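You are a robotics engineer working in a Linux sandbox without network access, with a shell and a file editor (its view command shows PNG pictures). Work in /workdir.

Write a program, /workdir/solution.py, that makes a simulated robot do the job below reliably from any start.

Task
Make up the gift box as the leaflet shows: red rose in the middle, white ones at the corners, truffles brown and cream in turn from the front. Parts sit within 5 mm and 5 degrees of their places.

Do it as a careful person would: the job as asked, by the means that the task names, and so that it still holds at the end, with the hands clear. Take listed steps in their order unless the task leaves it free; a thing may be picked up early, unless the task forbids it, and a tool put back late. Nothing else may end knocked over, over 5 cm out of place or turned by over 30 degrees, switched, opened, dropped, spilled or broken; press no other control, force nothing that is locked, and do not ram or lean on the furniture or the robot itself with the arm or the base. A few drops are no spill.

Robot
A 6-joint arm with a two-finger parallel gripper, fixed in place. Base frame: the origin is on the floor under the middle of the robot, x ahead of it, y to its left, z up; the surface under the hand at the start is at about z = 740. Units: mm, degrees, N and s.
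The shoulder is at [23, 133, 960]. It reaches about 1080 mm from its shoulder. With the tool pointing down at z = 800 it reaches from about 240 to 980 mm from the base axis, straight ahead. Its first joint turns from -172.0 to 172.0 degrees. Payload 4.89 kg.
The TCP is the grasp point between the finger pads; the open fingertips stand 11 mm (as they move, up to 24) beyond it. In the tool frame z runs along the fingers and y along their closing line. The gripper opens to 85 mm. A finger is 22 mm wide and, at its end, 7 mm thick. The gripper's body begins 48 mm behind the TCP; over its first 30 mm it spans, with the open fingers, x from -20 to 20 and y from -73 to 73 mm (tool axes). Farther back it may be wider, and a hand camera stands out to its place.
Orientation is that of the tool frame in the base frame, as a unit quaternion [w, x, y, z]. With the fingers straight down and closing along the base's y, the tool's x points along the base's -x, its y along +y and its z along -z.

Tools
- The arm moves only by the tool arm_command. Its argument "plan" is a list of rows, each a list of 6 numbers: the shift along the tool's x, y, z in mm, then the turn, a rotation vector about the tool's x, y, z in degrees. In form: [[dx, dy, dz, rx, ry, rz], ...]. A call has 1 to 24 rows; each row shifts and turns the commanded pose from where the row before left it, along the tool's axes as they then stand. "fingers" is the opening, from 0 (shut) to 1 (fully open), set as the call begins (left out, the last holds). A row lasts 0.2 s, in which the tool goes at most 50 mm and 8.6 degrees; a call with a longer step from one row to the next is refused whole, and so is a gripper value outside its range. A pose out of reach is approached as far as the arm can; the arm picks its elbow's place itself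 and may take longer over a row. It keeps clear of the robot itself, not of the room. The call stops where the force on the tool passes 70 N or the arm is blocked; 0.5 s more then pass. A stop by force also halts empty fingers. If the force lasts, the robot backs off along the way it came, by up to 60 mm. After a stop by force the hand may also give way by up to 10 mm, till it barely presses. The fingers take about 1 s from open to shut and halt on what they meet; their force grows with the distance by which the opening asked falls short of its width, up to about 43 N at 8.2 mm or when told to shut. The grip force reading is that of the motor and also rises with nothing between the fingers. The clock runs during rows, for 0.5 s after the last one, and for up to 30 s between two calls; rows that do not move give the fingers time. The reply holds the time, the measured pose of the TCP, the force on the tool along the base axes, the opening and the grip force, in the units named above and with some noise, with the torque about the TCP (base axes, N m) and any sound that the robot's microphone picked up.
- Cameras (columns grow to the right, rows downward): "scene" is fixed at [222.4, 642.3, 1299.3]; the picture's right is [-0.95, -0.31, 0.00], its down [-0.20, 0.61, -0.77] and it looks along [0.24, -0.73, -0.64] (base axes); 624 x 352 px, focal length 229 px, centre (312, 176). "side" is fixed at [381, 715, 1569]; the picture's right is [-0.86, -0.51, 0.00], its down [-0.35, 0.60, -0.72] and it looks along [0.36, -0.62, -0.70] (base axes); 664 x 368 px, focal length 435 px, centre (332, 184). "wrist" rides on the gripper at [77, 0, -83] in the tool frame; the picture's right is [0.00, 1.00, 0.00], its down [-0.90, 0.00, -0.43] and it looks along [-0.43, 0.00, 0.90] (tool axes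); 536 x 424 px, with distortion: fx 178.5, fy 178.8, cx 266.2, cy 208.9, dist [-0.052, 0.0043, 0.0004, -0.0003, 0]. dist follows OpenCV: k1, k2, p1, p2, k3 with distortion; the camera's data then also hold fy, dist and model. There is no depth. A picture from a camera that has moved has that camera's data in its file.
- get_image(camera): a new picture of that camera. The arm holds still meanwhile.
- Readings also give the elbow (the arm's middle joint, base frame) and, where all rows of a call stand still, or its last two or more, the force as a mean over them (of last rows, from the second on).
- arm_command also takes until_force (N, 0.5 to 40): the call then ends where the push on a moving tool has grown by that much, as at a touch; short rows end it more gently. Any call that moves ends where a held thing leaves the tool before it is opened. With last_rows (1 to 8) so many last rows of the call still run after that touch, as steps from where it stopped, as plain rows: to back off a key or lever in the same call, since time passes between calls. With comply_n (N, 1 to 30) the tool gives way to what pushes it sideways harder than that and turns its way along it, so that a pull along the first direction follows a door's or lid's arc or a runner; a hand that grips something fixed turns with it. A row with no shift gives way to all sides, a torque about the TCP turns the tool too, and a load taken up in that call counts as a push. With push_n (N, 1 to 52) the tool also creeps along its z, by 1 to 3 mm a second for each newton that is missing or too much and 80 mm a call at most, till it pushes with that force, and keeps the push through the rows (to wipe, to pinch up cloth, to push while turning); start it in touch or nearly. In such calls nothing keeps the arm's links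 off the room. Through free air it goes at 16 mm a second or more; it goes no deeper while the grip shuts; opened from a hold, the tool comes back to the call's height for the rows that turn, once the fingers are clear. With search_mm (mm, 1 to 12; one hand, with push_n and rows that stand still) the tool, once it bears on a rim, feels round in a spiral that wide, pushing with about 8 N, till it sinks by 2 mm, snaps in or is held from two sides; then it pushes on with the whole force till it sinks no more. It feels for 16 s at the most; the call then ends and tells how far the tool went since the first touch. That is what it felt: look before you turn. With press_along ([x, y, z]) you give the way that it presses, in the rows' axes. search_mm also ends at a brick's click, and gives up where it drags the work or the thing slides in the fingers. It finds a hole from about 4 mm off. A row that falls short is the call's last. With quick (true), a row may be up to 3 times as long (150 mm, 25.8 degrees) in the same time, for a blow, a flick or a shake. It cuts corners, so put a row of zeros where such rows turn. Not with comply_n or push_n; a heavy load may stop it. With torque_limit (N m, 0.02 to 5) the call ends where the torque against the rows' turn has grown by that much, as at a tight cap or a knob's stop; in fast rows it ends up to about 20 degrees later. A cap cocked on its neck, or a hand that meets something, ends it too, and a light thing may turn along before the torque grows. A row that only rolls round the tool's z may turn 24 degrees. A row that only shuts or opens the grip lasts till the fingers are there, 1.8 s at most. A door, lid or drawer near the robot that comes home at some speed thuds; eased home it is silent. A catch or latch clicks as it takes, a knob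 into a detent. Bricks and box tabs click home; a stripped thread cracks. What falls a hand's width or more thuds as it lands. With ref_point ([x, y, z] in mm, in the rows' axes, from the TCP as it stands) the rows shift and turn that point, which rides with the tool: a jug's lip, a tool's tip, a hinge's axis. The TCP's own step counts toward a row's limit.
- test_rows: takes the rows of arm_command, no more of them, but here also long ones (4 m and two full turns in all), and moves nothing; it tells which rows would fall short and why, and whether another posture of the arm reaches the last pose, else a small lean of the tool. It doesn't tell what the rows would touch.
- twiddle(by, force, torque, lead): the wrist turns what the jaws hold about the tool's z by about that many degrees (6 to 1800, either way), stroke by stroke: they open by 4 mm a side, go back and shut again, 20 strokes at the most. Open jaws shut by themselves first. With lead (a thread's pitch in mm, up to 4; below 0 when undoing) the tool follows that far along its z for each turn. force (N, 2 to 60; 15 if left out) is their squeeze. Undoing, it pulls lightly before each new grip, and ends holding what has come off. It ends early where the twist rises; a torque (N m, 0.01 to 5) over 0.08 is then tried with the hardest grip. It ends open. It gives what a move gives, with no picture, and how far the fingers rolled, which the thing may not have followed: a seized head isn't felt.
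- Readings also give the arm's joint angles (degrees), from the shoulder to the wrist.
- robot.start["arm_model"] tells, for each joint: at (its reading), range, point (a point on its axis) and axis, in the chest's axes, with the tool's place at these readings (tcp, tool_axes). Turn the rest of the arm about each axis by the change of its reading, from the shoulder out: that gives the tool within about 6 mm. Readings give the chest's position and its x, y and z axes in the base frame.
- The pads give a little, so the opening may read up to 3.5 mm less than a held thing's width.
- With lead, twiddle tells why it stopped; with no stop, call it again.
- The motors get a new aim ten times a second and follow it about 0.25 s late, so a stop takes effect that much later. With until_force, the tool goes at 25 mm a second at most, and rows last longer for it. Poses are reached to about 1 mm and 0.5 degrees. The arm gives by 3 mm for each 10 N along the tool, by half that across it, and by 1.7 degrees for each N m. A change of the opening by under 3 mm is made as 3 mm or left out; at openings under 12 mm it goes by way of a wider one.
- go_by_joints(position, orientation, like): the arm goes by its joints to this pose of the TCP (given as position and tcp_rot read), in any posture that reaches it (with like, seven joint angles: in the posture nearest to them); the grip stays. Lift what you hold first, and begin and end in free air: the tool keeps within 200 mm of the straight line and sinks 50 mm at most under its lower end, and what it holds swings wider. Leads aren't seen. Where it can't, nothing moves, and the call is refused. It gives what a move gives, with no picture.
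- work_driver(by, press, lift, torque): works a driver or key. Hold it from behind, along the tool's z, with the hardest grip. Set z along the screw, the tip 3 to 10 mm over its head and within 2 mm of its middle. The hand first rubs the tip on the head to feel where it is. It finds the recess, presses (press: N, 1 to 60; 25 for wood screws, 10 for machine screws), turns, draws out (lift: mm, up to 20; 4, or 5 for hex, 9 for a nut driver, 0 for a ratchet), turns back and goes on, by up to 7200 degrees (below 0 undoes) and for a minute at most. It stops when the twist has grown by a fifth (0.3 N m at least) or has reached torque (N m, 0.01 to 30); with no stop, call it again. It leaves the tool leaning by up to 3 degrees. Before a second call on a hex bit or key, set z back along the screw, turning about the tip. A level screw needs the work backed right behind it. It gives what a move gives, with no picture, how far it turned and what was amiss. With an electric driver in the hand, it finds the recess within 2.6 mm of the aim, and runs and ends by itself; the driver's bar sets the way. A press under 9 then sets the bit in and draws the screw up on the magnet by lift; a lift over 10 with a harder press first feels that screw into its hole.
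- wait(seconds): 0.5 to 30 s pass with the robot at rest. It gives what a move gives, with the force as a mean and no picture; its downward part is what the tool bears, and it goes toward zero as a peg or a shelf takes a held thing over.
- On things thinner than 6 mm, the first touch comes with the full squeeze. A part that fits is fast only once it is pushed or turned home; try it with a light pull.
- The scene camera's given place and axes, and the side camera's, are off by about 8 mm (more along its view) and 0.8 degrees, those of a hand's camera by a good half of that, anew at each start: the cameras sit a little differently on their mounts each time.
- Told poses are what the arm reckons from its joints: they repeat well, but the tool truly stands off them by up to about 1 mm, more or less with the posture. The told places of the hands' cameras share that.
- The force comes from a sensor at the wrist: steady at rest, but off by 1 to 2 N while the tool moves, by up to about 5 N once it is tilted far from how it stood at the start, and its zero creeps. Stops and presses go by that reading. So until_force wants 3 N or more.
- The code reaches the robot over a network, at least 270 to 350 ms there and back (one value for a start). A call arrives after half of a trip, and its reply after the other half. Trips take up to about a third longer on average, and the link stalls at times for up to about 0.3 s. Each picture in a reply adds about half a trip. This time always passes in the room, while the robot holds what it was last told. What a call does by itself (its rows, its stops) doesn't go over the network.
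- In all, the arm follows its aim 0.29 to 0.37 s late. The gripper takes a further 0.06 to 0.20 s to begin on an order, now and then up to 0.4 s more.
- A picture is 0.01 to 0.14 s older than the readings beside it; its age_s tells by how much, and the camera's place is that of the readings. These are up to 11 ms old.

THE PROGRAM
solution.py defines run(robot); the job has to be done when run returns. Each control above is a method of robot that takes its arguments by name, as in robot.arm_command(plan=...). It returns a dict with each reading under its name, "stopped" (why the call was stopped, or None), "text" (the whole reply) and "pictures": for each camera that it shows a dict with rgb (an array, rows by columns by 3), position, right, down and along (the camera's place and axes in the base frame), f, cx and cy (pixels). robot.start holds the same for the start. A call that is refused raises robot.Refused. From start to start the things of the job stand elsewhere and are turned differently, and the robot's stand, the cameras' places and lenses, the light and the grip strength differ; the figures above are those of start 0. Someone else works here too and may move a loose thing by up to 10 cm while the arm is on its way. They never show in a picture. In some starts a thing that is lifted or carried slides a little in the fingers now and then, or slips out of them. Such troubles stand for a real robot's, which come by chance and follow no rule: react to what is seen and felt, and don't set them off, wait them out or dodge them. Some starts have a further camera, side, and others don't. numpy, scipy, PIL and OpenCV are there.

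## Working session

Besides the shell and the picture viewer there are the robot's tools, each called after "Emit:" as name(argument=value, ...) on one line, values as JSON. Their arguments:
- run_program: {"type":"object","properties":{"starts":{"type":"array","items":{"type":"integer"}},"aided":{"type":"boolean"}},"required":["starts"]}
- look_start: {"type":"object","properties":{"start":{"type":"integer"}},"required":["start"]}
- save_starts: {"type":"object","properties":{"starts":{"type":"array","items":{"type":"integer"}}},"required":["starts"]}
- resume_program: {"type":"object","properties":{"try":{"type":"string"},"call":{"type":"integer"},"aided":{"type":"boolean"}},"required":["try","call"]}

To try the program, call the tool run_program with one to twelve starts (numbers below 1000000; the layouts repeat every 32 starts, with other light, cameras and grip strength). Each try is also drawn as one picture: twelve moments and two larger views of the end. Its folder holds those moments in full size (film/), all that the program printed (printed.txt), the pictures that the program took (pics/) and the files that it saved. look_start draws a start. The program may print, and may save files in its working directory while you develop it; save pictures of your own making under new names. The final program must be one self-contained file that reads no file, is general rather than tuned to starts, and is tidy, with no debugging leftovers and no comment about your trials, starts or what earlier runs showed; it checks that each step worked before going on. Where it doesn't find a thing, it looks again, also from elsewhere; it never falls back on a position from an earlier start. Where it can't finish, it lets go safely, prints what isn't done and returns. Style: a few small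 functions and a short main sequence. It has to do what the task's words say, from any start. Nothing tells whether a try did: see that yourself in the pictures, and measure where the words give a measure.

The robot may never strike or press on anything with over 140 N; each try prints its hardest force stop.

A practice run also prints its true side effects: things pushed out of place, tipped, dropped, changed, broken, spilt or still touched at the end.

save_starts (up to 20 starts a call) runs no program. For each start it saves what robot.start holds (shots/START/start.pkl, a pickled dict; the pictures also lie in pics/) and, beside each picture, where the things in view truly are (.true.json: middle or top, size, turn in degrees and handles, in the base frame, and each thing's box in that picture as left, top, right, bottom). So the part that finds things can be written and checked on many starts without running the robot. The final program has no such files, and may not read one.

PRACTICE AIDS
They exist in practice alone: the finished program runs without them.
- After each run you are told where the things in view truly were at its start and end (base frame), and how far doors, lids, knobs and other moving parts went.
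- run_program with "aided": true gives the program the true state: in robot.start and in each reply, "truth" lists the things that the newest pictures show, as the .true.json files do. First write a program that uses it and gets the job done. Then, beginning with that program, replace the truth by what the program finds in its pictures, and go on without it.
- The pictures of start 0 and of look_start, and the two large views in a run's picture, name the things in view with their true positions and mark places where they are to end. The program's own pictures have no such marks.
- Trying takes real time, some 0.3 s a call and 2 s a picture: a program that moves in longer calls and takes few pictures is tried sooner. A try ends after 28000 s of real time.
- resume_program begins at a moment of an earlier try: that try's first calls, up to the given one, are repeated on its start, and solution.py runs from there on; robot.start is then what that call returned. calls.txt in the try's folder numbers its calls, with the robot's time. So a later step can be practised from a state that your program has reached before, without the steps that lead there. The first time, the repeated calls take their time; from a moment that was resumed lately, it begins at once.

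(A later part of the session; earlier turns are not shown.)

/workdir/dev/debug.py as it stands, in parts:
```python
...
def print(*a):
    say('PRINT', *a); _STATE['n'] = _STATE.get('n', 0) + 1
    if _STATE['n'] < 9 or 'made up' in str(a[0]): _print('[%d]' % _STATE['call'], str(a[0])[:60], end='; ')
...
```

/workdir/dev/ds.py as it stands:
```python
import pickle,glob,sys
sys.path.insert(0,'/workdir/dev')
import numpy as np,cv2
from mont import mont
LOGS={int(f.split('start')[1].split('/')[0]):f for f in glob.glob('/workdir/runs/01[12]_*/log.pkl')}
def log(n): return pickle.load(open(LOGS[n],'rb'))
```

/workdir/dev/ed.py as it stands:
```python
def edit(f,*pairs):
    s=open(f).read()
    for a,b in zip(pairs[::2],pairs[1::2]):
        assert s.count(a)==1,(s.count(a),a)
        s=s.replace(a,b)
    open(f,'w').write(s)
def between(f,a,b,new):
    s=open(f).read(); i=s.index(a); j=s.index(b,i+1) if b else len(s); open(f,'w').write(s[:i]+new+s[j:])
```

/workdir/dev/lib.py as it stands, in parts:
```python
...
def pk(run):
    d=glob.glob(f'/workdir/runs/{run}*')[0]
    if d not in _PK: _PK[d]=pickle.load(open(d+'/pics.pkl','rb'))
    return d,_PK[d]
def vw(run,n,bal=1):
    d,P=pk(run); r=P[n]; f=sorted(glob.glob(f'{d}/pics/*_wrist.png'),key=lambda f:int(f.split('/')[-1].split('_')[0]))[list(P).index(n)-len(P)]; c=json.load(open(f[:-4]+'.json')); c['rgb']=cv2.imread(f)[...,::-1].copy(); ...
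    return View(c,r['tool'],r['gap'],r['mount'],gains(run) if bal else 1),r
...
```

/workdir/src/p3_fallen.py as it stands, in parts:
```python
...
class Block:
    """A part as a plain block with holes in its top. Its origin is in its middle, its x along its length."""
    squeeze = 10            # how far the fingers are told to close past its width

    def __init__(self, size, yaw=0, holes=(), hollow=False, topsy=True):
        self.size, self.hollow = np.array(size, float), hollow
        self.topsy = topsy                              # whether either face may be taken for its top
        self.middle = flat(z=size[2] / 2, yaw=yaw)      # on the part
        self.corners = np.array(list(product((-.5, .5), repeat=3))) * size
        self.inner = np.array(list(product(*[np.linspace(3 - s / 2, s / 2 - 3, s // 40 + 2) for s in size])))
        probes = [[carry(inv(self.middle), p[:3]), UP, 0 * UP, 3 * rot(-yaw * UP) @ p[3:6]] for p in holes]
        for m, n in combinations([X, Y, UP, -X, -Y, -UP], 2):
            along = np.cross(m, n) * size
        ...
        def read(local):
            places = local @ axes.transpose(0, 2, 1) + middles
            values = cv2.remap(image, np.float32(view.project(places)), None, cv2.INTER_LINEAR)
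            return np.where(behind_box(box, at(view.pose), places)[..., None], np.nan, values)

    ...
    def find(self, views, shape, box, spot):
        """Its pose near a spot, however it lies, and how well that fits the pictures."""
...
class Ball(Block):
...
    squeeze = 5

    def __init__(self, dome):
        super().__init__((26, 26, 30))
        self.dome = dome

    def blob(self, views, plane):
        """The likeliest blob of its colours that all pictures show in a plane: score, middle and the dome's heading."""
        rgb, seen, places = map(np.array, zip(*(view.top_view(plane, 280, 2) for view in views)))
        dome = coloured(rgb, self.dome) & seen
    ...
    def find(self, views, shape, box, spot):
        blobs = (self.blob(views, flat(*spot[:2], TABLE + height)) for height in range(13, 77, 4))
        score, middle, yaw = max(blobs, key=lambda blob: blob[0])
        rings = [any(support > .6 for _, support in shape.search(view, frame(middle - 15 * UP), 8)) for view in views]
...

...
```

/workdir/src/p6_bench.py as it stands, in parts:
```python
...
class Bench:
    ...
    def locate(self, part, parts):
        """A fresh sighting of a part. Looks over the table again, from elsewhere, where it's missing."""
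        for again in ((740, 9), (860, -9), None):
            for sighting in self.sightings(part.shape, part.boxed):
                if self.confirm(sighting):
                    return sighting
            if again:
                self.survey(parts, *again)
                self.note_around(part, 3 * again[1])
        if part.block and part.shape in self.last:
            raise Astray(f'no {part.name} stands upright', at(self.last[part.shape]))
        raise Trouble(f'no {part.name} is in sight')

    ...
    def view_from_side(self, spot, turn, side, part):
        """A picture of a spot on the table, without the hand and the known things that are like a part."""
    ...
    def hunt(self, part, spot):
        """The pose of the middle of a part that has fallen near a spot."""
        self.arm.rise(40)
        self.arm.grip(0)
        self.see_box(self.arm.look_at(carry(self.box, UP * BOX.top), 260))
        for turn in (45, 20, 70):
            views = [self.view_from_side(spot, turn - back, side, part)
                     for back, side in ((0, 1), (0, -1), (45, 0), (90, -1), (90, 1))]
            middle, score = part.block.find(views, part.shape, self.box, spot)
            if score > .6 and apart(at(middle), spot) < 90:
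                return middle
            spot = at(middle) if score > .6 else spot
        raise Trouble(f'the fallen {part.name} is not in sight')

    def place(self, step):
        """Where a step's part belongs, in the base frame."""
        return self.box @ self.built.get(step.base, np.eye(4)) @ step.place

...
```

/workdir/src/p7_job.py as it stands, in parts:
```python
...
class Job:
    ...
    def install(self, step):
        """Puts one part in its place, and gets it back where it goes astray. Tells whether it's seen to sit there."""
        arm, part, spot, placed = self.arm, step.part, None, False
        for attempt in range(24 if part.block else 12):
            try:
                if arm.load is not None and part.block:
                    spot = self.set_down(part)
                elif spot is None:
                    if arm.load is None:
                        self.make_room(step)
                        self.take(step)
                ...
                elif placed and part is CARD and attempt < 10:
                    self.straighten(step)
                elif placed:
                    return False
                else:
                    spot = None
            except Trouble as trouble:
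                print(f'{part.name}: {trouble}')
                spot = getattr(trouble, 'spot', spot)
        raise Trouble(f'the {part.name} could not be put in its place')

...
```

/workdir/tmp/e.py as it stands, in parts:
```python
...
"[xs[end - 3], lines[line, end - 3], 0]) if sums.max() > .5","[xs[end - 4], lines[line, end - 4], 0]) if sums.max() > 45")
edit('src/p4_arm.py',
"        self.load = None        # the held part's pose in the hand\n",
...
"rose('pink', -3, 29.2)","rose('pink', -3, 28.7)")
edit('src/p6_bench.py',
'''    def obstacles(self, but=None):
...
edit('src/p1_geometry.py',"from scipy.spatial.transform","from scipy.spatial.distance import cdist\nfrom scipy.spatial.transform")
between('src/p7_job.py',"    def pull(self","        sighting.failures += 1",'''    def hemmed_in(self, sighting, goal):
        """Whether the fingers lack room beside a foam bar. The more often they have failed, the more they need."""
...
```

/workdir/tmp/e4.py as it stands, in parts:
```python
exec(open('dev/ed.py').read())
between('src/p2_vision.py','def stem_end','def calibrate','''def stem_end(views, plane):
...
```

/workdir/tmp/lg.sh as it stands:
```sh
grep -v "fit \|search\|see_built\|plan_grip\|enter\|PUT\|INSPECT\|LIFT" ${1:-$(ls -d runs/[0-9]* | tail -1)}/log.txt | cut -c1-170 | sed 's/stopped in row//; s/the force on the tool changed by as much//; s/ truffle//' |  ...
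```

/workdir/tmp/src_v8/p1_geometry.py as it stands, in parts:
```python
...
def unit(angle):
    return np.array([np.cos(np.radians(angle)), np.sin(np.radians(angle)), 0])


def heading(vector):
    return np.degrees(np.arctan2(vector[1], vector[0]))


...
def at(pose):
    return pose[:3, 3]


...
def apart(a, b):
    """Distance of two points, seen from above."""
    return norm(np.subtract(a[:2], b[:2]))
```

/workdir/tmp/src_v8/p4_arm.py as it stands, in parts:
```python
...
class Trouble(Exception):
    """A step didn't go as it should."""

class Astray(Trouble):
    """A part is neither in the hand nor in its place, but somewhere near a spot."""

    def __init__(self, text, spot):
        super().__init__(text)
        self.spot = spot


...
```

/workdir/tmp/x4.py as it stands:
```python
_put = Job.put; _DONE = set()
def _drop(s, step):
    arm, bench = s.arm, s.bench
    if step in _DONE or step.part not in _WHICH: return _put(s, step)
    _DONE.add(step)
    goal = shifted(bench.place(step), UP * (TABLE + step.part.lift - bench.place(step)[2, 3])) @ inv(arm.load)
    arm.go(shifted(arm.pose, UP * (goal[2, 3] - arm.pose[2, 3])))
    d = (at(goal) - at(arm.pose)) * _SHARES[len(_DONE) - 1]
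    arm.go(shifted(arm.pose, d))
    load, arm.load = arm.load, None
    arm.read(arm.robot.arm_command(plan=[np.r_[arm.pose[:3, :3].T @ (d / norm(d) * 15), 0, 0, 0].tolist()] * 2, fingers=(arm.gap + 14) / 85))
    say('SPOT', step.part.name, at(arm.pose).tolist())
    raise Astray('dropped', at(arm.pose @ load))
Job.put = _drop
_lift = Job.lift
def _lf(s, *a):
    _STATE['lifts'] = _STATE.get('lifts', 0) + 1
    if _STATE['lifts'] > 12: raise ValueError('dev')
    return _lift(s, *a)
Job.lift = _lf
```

Emit:
resume_program(try="058_start310", call=168)

```text
start 310: the program ran to its end; ended at 2068 s after 795 calls; force stops 0; side effects: none; picture: runs/063_start310/film.png
truly, at the start (base frame, mm): wooden gift box middle [796.0, 65.0, 770.0], turned -91.0 degrees; plywood divider middle [621.0, 83.0, 771.0], turned -35.0 degrees; plastic liner middle [650.0, -257.0, 758.0], turned -95.0 degrees; foam bar middle [850.0, -143.0, 762.0], turned 2.0 degrees; foam bar middle [863.0, -235.0, 762.0], turned 6.0 degrees; foam bar middle [943.0, -391.0, 762.0], turned -146.0 degrees; short rose middle [773.0, 412.0, 795.0], turned -83.0 degrees; short rose middle [848.0, 423.0, 795.0], turned -43.0 degrees; short rose middle [715.0, 255.0, 795.0], turned -3.0 degrees; short rose middle [788.0, 263.0, 795.0], turned 37.0 degrees; short rose middle [866.0, 270.0, 795.0], turned 77.0 degrees; short rose middle [695.0, 404.0, 795.0], turned 117.0 degrees; short rose middle [854.0, 346.0, 795.0], turned 156.0 degrees; short rose middle [705.0, 328.0, 795.0], turned -163.0 degrees; short rose middle [781.0, 336.0, 795.0], turned -123.0 degrees; truffle insert middle [720.0, -462.0, 765.0], turned -1.0 degrees
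truly, at the end (base frame, mm): wooden gift box middle [796.0, 65.0, 770.0], turned -91.0 degrees; plywood divider middle [795.0, 8.0, 773.0], turned -91.0 degrees; plastic liner middle [796.0, 104.0, 766.0], turned -91.0 degrees; foam bar middle [742.0, 105.0, 774.0], turned 88.0 degrees; foam bar middle [852.0, 101.0, 774.0], turned 89.0 degrees; foam bar middle [796.0, 102.0, 774.0], turned -92.0 degrees; short rose middle [773.0, 412.0, 795.0], turned -83.0 degrees; short rose middle [848.0, 423.0, 795.0], turned -43.0 degrees; short rose middle [715.0, 255.0, 795.0], turned -3.0 degrees; short rose middle [788.0, 263.0, 795.0], turned 37.0 degrees; short rose middle [866.0, 270.0, 795.0], turned 77.0 degrees; short rose middle [695.0, 404.0, 795.0], turned 117.0 degrees; short rose middle [854.0, 346.0, 795.0], turned 156.0 degrees; short rose middle [705.0, 328.0, 795.0], turned -163.0 degrees; short rose middle [781.0, 336.0, 795.0], turned -123.0 degrees; truffle insert middle [794.0, -30.0, 773.0], turned -91.0 degrees
[12] brown truffle: dropped; [46] brown truffle: the fallen brown truffle is not in sight; [80] brown truffle: the fallen brown truffle is not in sight; [114] brown truffle: the fallen brown truffle is not in sight; [148] brown truffle: the fallen brown truffle is not in sight; [182] brown truffle: the fallen brown truffle is not in sight; [216] brown truffle: the fallen brown truffle is not in sight; [250] brown truffle: the fallen brown truffle is not in sight;
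```

```bash
cd /workdir && bash tmp/lg.sh
```

```text
[0 0s] INSTALL brown
[8 430s]    grip 21.0 -> 26.1 f15.5 F[0.1, -0.1, 0.3]
[12 437s]    STOP   [664.6, 136.0, 896.7] [0.1, 0.2, 0.3] [-0.03, 0.05, 0.01] 40.0
[12 437s] SPOT brown [663.173453432925, 135.99939047099443, 897.049318777583]
[12 437s] PRINT brown: dropped
[46 504s] PRINT brown: the fallen brown truffle is not in sight
[80 576s] PRINT brown: the fallen brown truffle is not in sight
[114 647s] PRINT brown: the fallen brown truffle is not in sight
[148 718s] PRINT brown: the fallen brown truffle is not in sight
[182 788s] PRINT brown: the fallen brown truffle is not in sight
[216 859s] PRINT brown: the fallen brown truffle is not in sight
[250 930s] PRINT brown: the fallen brown truffle is not in sight
[284 1000s] PRINT brown: the fallen brown truffle is not in sight
[318 1072s] PRINT brown: the fallen brown truffle is not in sight
[352 1142s] PRINT brown: the fallen brown truffle is not in sight
[386 1212s] PRINT brown: the fallen brown truffle is not in sight
[420 1282s] PRINT brown: the fallen brown truffle is not in sight
[454 1353s] PRINT brown: the fallen brown truffle is not in sight
[488 1424s] PRINT brown: the fallen brown truffle is not in sight
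[522 1494s] PRINT brown: the fallen brown truffle is not in sight
[556 1565s] PRINT brown: the fallen brown truffle is not in sight
[590 1636s] PRINT brown: the fallen brown truffle is not in sight
[624 1707s] PRINT brown: the fallen brown truffle is not in sight
[658 1778s] PRINT brown: the fallen brown truffle is not in sight
[692 1849s] PRINT brown: the fallen brown truffle is not in sight
[726 1920s] PRINT brown: the fallen brown truffle is not in sight
[760 1991s] PRINT brown: the fallen brown truffle is not in sight
[794 2062s] PRINT brown: the fallen brown truffle is not in sight
[794 2062s] PRINT Stopped, because the brown could not be put in its place. Not done: brown truffle, cream truffle, brown truffle, cream truffle, card, red rose, 
[795 2068s] END real 965 s
```

```bash
cd /workdir && python3 - <<'E'
exec(open('dev/lib.py').read())
run='063_start310'; d,P=pk(run); ks=[k for k in sorted(P) if k>12]; print(ks[:8])
a=[vw(run,n)[0].rgb[:330,:,::-1].clip(0,255).astype(np.uint8) for n in (ks[1],ks[3],ks[4])]
cv2.imwrite('tmp/v.png',np.hstack(a))
E
```

```text
[16, 18, 20, 22, 24, 26, 28, 30]
```

View /workdir/tmp/v.png

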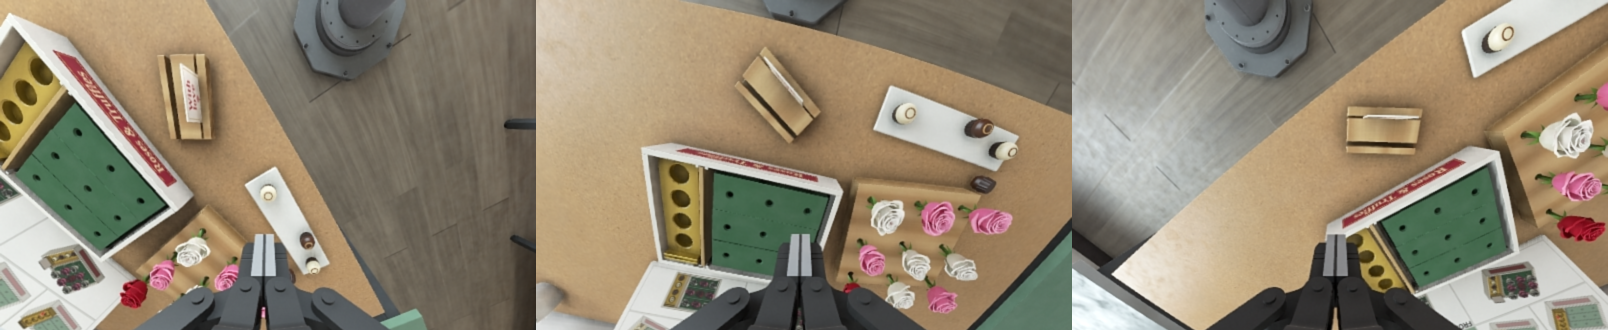

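```bash
cd /workdir && python3 - <<'E'
exec(open('dev/ed.py').read())
edit('src/p3_fallen.py',"""    squeeze = 10            # how far the fingers are told to close past its width
""","""    squeeze = 10            # how far the fingers are told to close past its width
    stray = 60              # how far aside to look for it where it's not at the spot
""","    squeeze = 5\n","    squeeze, stray = 5, 230\n")
edit('src/p4_arm.py','''class Astray(''','''class Missing(Trouble):
    """A search has found nothing."""


class Astray(''')
between('src/p6_bench.py',"        for turn in (45, 20, 70):","    def place(",'''        centre, aside = spot, part.block.stray * unit(heading(spot) + 90)
        for turn, further in ((45, aside), (20, -aside), (70, 0), (55, 0)):
            views = [self.view_from_side(centre, turn - back, side, part)
                     for back, side in ((0, 1), (0, -1), (45, 0), (90, -1), (90, 1))]
            middle, score = part.block.find(views, part.shape, self.box, centre)
            if score > .6 and apart(at(middle), centre) < 90:
                return middle
            centre = at(middle) if score > .6 else spot + further
        raise Missing(f'the fallen {part.name} is not in sight')

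''')
edit('src/p6_bench.py',"raise Trouble(f'no {part.name} is in sight')","raise Missing(f'no {part.name} is in sight')")
edit('src/p7_job.py',"arm, part, spot, placed = self.arm, step.part, None, False","arm, part, spot, placed, searches = self.arm, step.part, None, False, 0",
"""                spot = getattr(trouble, 'spot', spot)
""","""                spot, searches = getattr(trouble, 'spot', spot), searches + isinstance(trouble, Missing)
                if searches == 3:
                    break
""")
E
./build.sh "RES(058_start310,168)" "$(cat tmp/x4.py)" "_WHICH=(BROWN,CREAM); _SHARES=(.45,.25,.65,.1); _LAST=10"
```

```text
1560 solution.py
```

Emit:
resume_program(try="058_start310", call=168)

```text
start 310: the program ran to its end; ended at 1060 s after 297 calls; force stops 0; side effects: none; picture: runs/064_start310/film.png
truly, at the start (base frame, mm): wooden gift box middle [796.0, 65.0, 770.0], turned -91.0 degrees; plywood divider middle [621.0, 83.0, 771.0], turned -35.0 degrees; plastic liner middle [650.0, -257.0, 758.0], turned -95.0 degrees; foam bar middle [850.0, -143.0, 762.0], turned 2.0 degrees; foam bar middle [863.0, -235.0, 762.0], turned 6.0 degrees; foam bar middle [943.0, -391.0, 762.0], turned -146.0 degrees; short rose middle [773.0, 412.0, 795.0], turned -83.0 degrees; short rose middle [848.0, 423.0, 795.0], turned -43.0 degrees; short rose middle [715.0, 255.0, 795.0], turned -3.0 degrees; short rose middle [788.0, 263.0, 795.0], turned 37.0 degrees; short rose middle [866.0, 270.0, 795.0], turned 77.0 degrees; short rose middle [695.0, 404.0, 795.0], turned 117.0 degrees; short rose middle [854.0, 346.0, 795.0], turned 156.0 degrees; short rose middle [705.0, 328.0, 795.0], turned -163.0 degrees; short rose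 middle [781.0, 336.0, 795.0], turned -123.0 degrees; truffle insert middle [720.0, -462.0, 765.0], turned -1.0 degrees
truly, at the end (base frame, mm): wooden gift box middle [796.0, 65.0, 770.0], turned -91.0 degrees; plywood divider middle [795.0, 8.0, 773.0], turned -91.0 degrees; plastic liner middle [796.0, 104.0, 766.0], turned -91.0 degrees; foam bar middle [742.0, 105.0, 774.0], turned 88.0 degrees; foam bar middle [852.0, 101.0, 774.0], turned 89.0 degrees; foam bar middle [796.0, 102.0, 774.0], turned -92.0 degrees; short rose middle [777.0, 418.0, 795.0], turned -85.0 degrees; short rose middle [851.0, 427.0, 795.0], turned -45.0 degrees; short rose middle [714.0, 262.0, 795.0], turned -5.0 degrees; short rose middle [787.0, 268.0, 795.0], turned 35.0 degrees; short rose middle [867.0, 272.0, 795.0], turned 74.0 degrees; short rose middle [700.0, 414.0, 795.0], turned 110.0 degrees; short rose middle [855.0, 348.0, 795.0], turned 154.0 degrees; short rose middle [708.0, 335.0, 795.0], turned -165.0 degrees; short rose middle [783.0, 343.0, 795.0], turned -125.0 degrees; truffle insert middle [794.0, -30.0, 773.0], turned -91.0 degrees
[15] brown truffle: dropped; [45] brown truffle: the grip missed the fallen brown truffle; [67] brown truffle: the grip missed the fallen brown truffle; [89] brown truffle: the grip missed the fallen brown truffle; [111] brown truffle: the grip missed the fallen brown truffle; [132] brown truffle: the grip missed the fallen brown truffle; [154] brown truffle: the grip missed the fallen brown truffle; [177] brown truffle: the grip missed the fallen brown truffle; elf.retrieve(step, middle)
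  File "solution.py", line 1354, in retrieve
    self.lift(step.part, middle)
    ~~~~~~~~~^^^^^^^^^^^^^^^^^^^
  File "solution.py", line 1557, in _lf
    if _STATE['lifts'] > 12: raise ValueError('dev')
                             ^^^^^^^^^^^^^^^^^^^^^^^
ValueError: dev
```

```bash
cd /workdir && bash tmp/lg.sh
```

```text
[0 0s] INSTALL brown
[11 433s]    grip 21.0 -> 26.1 f15.2 F[-0.1, -0.2, 0.7]
[15 440s]    STOP   [664.9, 135.0, 896.9] [0.2, 0.5, 0.2] [-0.08, 0.05, 0.01] 40.0
[15 440s] SPOT brown [663.4751253708598, 134.99659397969043, 897.2507309842783]
[15 440s] PRINT brown: dropped
[39 486s]   hunt brown [663.5 134.8 859.7] -> (658.2 364.2 761.0 y-41.4 t80.0) []
[39 486s]   stands_ready brown (658.2 364.2 761.0 y-41.4 t80.0) -> False 
[40 492s]    lean goal (628.3 330.2 806.3 y48.6 t45.0) tw 140
[42 500s]    STOP  12:    [643.5, 346.0, 784.8] [2.1, 2.3, 1.4] [-0.31, 0.35, 0.05] 45.5
[45 504s] PRINT brown: the grip missed the fallen brown truffle
[60 533s]   hunt brown [658.2 364.2 761. ] -> (659.7 364.2 761.0 y-37.5 t80.0) []
[60 533s]   stands_ready brown (659.7 364.2 761.0 y-37.5 t80.0) -> False 
[61 539s]    lean goal (632.2 328.3 806.3 y52.5 t45.0) tw 134
[64 550s]    STOP  12:    [644.6, 343.9, 786.0] [2.0, 2.5, 1.8] [-0.37, 0.36, 0.06] 46.1
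[67 554s] PRINT brown: the grip missed the fallen brown truffle
[82 583s]   hunt brown [659.7 364.2 761. ] -> (659.6 364.5 761.0 y-35.0 t80.0) []
[82 583s]   stands_ready brown (659.6 364.5 761.0 y-35.0 t80.0) -> False 
[83 589s]    lean goal (633.7 327.4 806.3 y55.0 t45.0) tw 131
[86 600s]    STOP  12:    [645.4, 342.3, 787.0] [1.3, 2.6, 2.0] [-0.35, 0.32, 0.09] 46.1
[89 604s] PRINT brown: the grip missed the fallen brown truffle
[104 633s]   hunt brown [659.6 364.5 761. ] -> (659.6 364.5 761.0 y-38.2 t80.0) []
[104 633s]   stands_ready brown (659.6 364.5 761.0 y-38.2 t80.0) -> False 
[105 639s]    lean goal (631.7 328.9 806.3 y51.8 t45.0) tw 135
[108 649s]    STOP  11:    [644.9, 344.0, 785.8] [2.1, 2.5, 1.8] [-0.37, 0.37, 0.07] 46.1
[111 653s] PRINT brown: the grip missed the fallen brown truffle
[126 682s]   hunt brown [659.6 364.5 761. ] -> (659.7 364.7 761.0 y-32.2 t80.0) []
[126 682s]   stands_ready brown (659.7 364.7 761.0 y-32.2 t80.0) -> False 
[127 688s]    lean goal (676.8 391.8 816.4 y-122.2 t30.0) tw -31
[129 694s]    STOP  2:  a  [680.0, 389.9, 815.9] [1.7, -4.3, 3.4] [0.24, -0.12, -0.13] 46.7
[131 697s]    grip 46.0 -> 46.7 f2.2 F[3.0, -4.6, 3.7]
[132 698s] PRINT brown: the grip missed the fallen brown truffle
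[146 724s]   hunt brown [659.7 364.7 761. ] -> (659.6 364.8 757.0 y-59.9 t80.0) []
[146 724s]   stands_ready brown (659.6 364.8 757.0 y-59.9 t80.0) -> False 
[147 730s]    lean goal (631.9 348.7 812.4 y-149.9 t30.0) tw -13
[149 738s]    STOP  13:    [647.3, 357.5, 783.5] [0.5, 2.4, 0.9] [-0.29, 0.22, -0.08] 45.5
[154 745s] PRINT brown: the grip missed the fallen brown truffle
[168 771s]   hunt brown [659.6 364.8 757. ] -> (659.2 366.0 761.0 y-54.4 t80.0) []
[168 771s]   stands_ready brown (659.2 366.0 761.0 y-54.4 t80.0) -> False 
[169 778s]    lean goal (622.4 339.7 806.3 y35.6 t45.0) tw 158
[172 789s]    STOP  14:    [644.1, 354.4, 781.0] [1.5, 2.9, 1.5] [-0.35, 0.33, -0.09] 46.1
[177 796s] PRINT brown: the grip missed the fallen brown truffle
[192 826s]   hunt brown [659.2 366.  761. ] -> (658.9 368.1 761.0 y-48.5 t80.0) []
[192 826s]   stands_ready brown (658.9 368.1 761.0 y-48.5 t80.0) -> False 
[193 833s]    lean goal (682.8 389.3 816.4 y-138.5 t30.0) tw -17
[195 839s]    STOP  4:  a  [680.5, 388.8, 812.8] [-4.1, -0.8, 2.9] [0.35, -0.15, 0.02] 46.7
[197 841s]    grip 46.0 -> 46.7 f1.8 F[-3.1, -0.4, 3.6]
[198 843s] PRINT brown: the grip missed the fallen brown truffle
[212 871s]   hunt brown [658.9 368.1 761. ] -> (659.3 368.0 761.0 y-47.0 t80.0) []
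[212 871s]   stands_ready brown (659.3 368.0 761.0 y-47.0 t80.0) -> False 
[213 877s]    lean goal (682.8 389.8 816.4 y-137.0 t30.0) tw -18
[215 883s]    STOP  4:  a  [682.5, 389.0, 811.9] [-1.8, -1.1, 1.5] [0.25, -0.08, -0.04] 47.3
[217 886s]    grip 46.0 -> 46.4 f1.3 F[-0.6, -0.8, 1.4]
[218 887s] PRINT brown: the grip missed the fallen brown truffle
[232 913s]   hunt brown [659.3 368.  761. ] -> (658.9 367.9 761.0 y-30.1 t80.0) []
[232 913s]   stands_ready brown (658.9 367.9 761.0 y-30.1 t80.0) -> False 
[233 919s]    lean goal (636.2 328.7 806.3 y59.9 t45.0) tw 125
[235 928s]    STOP  10:    [645.4, 344.4, 787.6] [1.8, 2.1, 1.9] [-0.35, 0.32, 0.12] 46.1
[238 932s] PRINT brown: the grip missed the fallen brown truffle
[253 961s]   hunt brown [658.9 367.9 761. ] -> (658.9 368.2 761.0 y-39.3 t80.0) []
[253 961s]   stands_ready brown (658.9 368.2 761.0 y-39.3 t80.0) -> False 
[254 968s]    lean goal (679.1 393.0 816.4 y-129.3 t30.0) tw -25
[256 974s]    STOP  5:  a  [678.6, 389.5, 811.5] [-0.1, -2.2, 0.6] [0.26, -0.04, -0.08] 45.5
[259 978s] PRINT brown: the grip missed the fallen brown truffle
[273 1005s]   hunt brown [658.9 368.2 761. ] -> (658.9 368.3 757.0 y-50.4 t80.0) []
[273 1005s]   stands_ready brown (658.9 368.3 757.0 y-50.4 t80.0) -> False 
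[274 1011s]    lean goal (624.1 339.4 802.3 y39.6 t45.0) tw 153
[277 1023s]    STOP  15:    [644.5, 355.0, 776.5] [1.9, 2.9, 1.3] [-0.35, 0.34, -0.05] 46.1
[282 1030s] PRINT brown: the grip missed the fallen brown truffle
[297 1059s]   hunt brown [658.9 368.3 757. ] -> (657.7 372.9 757.0 y-35.8 t80.0) []
[297 1059s]   stands_ready brown (657.7 372.9 757.0 y-35.8 t80.0) -> False 
```

```bash
cd /workdir && cat build.sh && wc -l src/*.py && cat src/p3_fallen.py
```

```text
#!/bin/bash
# build.sh final | build.sh [python statements]   (RES(run, call) resumes from a saved state)
cd /workdir; cat src/p[0-9]_*.py > solution.py
if [ "$1" != final ]; then cat dev/debug.py >> solution.py
python3 - "$@" <<'P'
import sys,glob,pickle,re
for a in sys.argv[1:]:
    m=re.match(r'RES\((\S+),(\d+)\)',a)
    if m:
        S=pickle.load(open(glob.glob(f'runs/{m[1]}*')[0]+'/states.pkl','rb')); a='_RESUME = %r'%S[int(m[2])]
    open('solution.py','a').write(a+'\n')
P
fi
python3 -c "import solution" && wc -l solution.py; rm -rf __pycache__ log.txt
   78 src/p1_geometry.py
  309 src/p2_vision.py
  151 src/p3_fallen.py
  204 src/p4_arm.py
  113 src/p5_parts.py
  214 src/p6_bench.py
  347 src/p7_job.py
 1416 total
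# ---------------------------------------------------------------- finding a part that has fallen

def region(view, colour, box, spot):
    """How surely each pixel has a colour. Wood and gold are told by being yellower than the table round a spot."""
    if colour not in ('wood', 'gold'):
        return coloured(view.rgb, colour)
    white = np.median(tones(view.pixels(view.project(carry(box, BOX.patches)))), axis=0)
    light, red, yellow = np.moveaxis(tones(blur(view.rgb, .7)) - white, 2, 0)
    near = norm(np.dstack(np.indices(red.shape)[::-1]) - view.project(spot), axis=2) < 110
    table = near & (light > -1.4) & (red > .1) & (red < .45) & (yellow > .17) & (yellow < .6)
    ratio = np.percentile([.66, *red[table] / yellow[table]], 65)
    excess = (ratio * yellow - red) / (.04 if colour == 'wood' else .1)
    return np.clip(excess - .3, 0, 1) * (yellow > .17) * (red > (.05 if colour == 'wood' else -.1)) * (light > -1.6)


def behind_box(box, eye, points):
    """Which points the box's walls hide from the eye."""
    eye, points = carry(inv(box), eye), carry(inv(box), points)
    at_rim = points + (eye - points) * (60 - points[..., 2:]) / (eye[2] - points[..., 2:])
    inside = [(abs(p[..., :2]) < [130, 93]).all(-1) for p in (points, at_rim)]
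    return (points[..., 2] < 55) & (inside[0] != inside[1])


def evolve(score, poses, rng, count, scale, spin):
    """Improves the best poses side by side by ever smaller random changes, till one is left."""
    for scale, count in zip(np.geomspace(scale, .4, 20), np.geomspace(count, 1.5, 20).astype(int)):
        tries = np.repeat(poses[np.argsort(-score(poses, scale))[:count]], 1200 // count, axis=0)
        change = rng.normal(0, scale, (len(tries), 6)) * (rng.random((len(tries), 6)) < .5)
        change[::1200 // count] = 0
        tries[:, :3, 3] += (tries[:, :3, :3] @ change[:, :3, None])[..., 0]
        tries[:, :3, :3] = tries[:, :3, :3] @ rot(change[:, 3:] * spin)
        poses = tries.reshape(count, -1, 4, 4)[range(count), score(tries, scale).reshape(count, -1).argmax(1)]
    return poses[0]


@dataclass
class Hold:
    """A way to hold a block."""
    start: np.ndarray       # the hand's pose on it as the fingers begin to close
    end: np.ndarray         # and once they have turned it flush with their pads
    width: float
    opening: float
    cost: float


class Block:
    """A part as a plain block with holes in its top. Its origin is in its middle, its x along its length."""
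    squeeze = 10            # how far the fingers are told to close past its width
    stray = 60              # how far aside to look for it where it's not at the spot

    def __init__(self, size, yaw=0, holes=(), hollow=False, topsy=True):
        self.size, self.hollow = np.array(size, float), hollow
        self.topsy = topsy                              # whether either face may be taken for its top
        self.middle = flat(z=size[2] / 2, yaw=yaw)      # on the part
        self.corners = np.array(list(product((-.5, .5), repeat=3))) * size
        self.inner = np.array(list(product(*[np.linspace(3 - s / 2, s / 2 - 3, s // 40 + 2) for s in size])))
        probes = [[carry(inv(self.middle), p[:3]), UP, 0 * UP, 3 * rot(-yaw * UP) @ p[3:6]] for p in holes]
        for m, n in combinations([X, Y, UP, -X, -Y, -UP], 2):
            along = np.cross(m, n) * size
            for t in np.arange(7 - norm(along) / 2, norm(along) / 2 - 3, 14) / max(norm(along), 1):
                probes.append([(m + n) * size / 2 + t * along, m, n, 1.8 * (m + n)])
        self.probes = np.array(probes).transpose(1, 0, 2)   # points on edges, the two faces there, the way out

    def match(self, view, image, box, poses, scale):
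        """How well the block's colour and outline fit one picture, at each pose."""
        points, m, n, out = self.probes
        axes, middles = poses[:, :3, :3], poses[:, None, :3, 3]

        def read(local):
            places = local @ axes.transpose(0, 2, 1) + middles
            values = cv2.remap(image, np.float32(view.project(places)), None, cv2.INTER_LINEAR)
            return np.where(behind_box(box, at(view.pose), places)[..., None], np.nan, values)

        rays = (at(view.pose) - middles) @ axes - points
        outline = ((rays * m).sum(-1) > 0) != ((rays * n).sum(-1) > 0)
        on, off = read(points - out), read(points + out * max(scale / 3, 1))
        contrast = np.tanh(norm((on - off) * [4, 8, 8, 1], axis=-1)) * (.2 + on[..., 3]) * (1 - .7 * off[..., 3])
        edges = (np.nan_to_num(contrast, nan=.3) * outline).sum(1) / np.maximum(outline.sum(1), len(points) / 2)
        return edges + .7 * np.nan_to_num(read(self.inner)[..., 3], nan=.4).mean(1)

    def find(self, views, shape, box, spot):
        """Its pose near a spot, however it lies, and how well that fits the pictures."""
        regions = [np.where(view.covered, .3, region(view, shape.colour, box, spot)) for view in views]
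        images = [np.float32(np.dstack([tones(view.rgb), blur(mask, 1)])) for view, mask in zip(views, regions)]

        def score(poses, scale):
            lowest = (poses[:, 2, :3] @ self.corners.T).min(1)
            poses[:, 2, 3] = np.maximum(poses[:, 2, 3], TABLE - lowest)
            fits = [self.match(view, image, box, poses, scale) for view, image in zip(views, images)]
            return np.mean(fits, axis=0) - .002 * (poses[:, 2, 3] - TABLE)

        rng, spin = np.random.default_rng(0), 120 / np.hypot(np.roll(self.size, 1), np.roll(self.size, 2))
        poses = np.array([flat(*rng.normal(spot[:2], 35), TABLE + rng.uniform(0, 90), rng.uniform(0, 360))
                          @ frame(axes=rot(rng.normal(0, 12, 3)) @ rot(X * rng.uniform(-100, 100) * (i % 2)))
                          for i in range(8000)])
        rough = evolve(score, poses, rng, 150, 12, spin)
        rolled = [rough @ frame(axes=rot(UP * yaw) @ rot(X * roll)) for yaw in (0, 180) for roll in range(0, 360, 10)]
        best = evolve(score, np.array(rolled), rng, 72, 5, spin)
        return best @ nudge([0, 0, 0, 180 * (self.topsy and best[2, 2] < 0), 0, 0]), score(best[None], 0)[0]

    def holds(self):
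        """Across it from each of its long sides, or on each wall. A board may be swung up as the fingers close."""
        for side, x, pitch, yaw in product((0, 90, 180, 270), (0, 30, -30, 60, -60), (0, 20, -20), (0, 180)):
            width, height = np.roll(self.size[1:], side // 90)
            foot, sideways = frame(axes=rot(X * side)) @ flat(x, 0, -height / 2), side % 180 > 0
            if self.hollow:
                foot, width, height, sideways = flat(yaw=side) @ flat(x, 84, -self.size[2] / 2), 3, self.size[2], 0
            grasp = frame(UP * max(height - 24, height / 2 - 8), rot(Y * pitch)) @ hand(UP * fingertip(width), yaw)
            for swing, margin in product((0, 15, -15, 30, -30) if width == 6 else (0,), (12, 24)):
                opening = width + margin + 2 * height * np.sin(np.radians(abs(swing)))
                cost = 10 * sideways + abs(x) / 20 + abs(pitch) / 6 + abs(swing) / 12 - margin / 1.5
                yield Hold(foot @ frame(axes=rot(X * swing)) @ grasp, foot @ grasp, width, opening, cost)


class Ball(Block):
    """A truffle: a dome in a dark cup. It stands upright, or lies on its side with its x level."""
    squeeze, stray = 5, 230

    def __init__(self, dome):
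        super().__init__((26, 26, 30))
        self.dome = dome

    def blob(self, views, plane):
        """The likeliest blob of its colours that all pictures show in a plane: score, middle and the dome's heading."""
        rgb, seen, places = map(np.array, zip(*(view.top_view(plane, 280, 2) for view in views)))
        dome = coloured(rgb, self.dome) & seen
        body = dome | coloured(rgb, 'cocoa') & seen
        share, dome = (mask.sum(0) / np.maximum(seen.sum(0), 3) for mask in (body, dome))
        scores = (blur(share, 3) - blur(share, 9)) * np.minimum(4 * blur(dome, 4), 1)
        middle = places[0].reshape(-1, 3)[scores.argmax()]
        for radius in (16, 16, 11) * int(scores.max() > .1):
            near = body & (norm(places - middle, axis=3) < radius)
            middle = places[near].mean(0)
        near = body & (norm(places - middle, axis=3) < 11)
        redder = (places[near] - middle).T @ (rgb[near] @ [1, 0, -1])
        return 2 * scores.max(), carry(plane, middle), heading(redder)

    def find(self, views, shape, box, spot):
        blobs = (self.blob(views, flat(*spot[:2], TABLE + height)) for height in range(13, 77, 4))
        score, middle, yaw = max(blobs, key=lambda blob: blob[0])
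        rings = [any(support > .6 for _, support in shape.search(view, frame(middle - 15 * UP), 8)) for view in views]
        return flat(*middle, yaw + 90) @ frame(axes=rot(80 * X * (sum(rings) < 3))), score

    def holds(self):
        """From its top, or from round its side with the camera where it stays off the table."""
        for angle, yaw in [*product([0], range(0, 360, 30)), (35, -90), *product(range(50, 126, 15), [90])]:
            for opening in (36, 46):
                grasp = frame(axes=rot(-X * angle)) @ hand(UP * (fingertip(26) - 5), yaw)
                yield Hold(grasp, grasp, 26, opening, angle / 14 - opening / 2)
```

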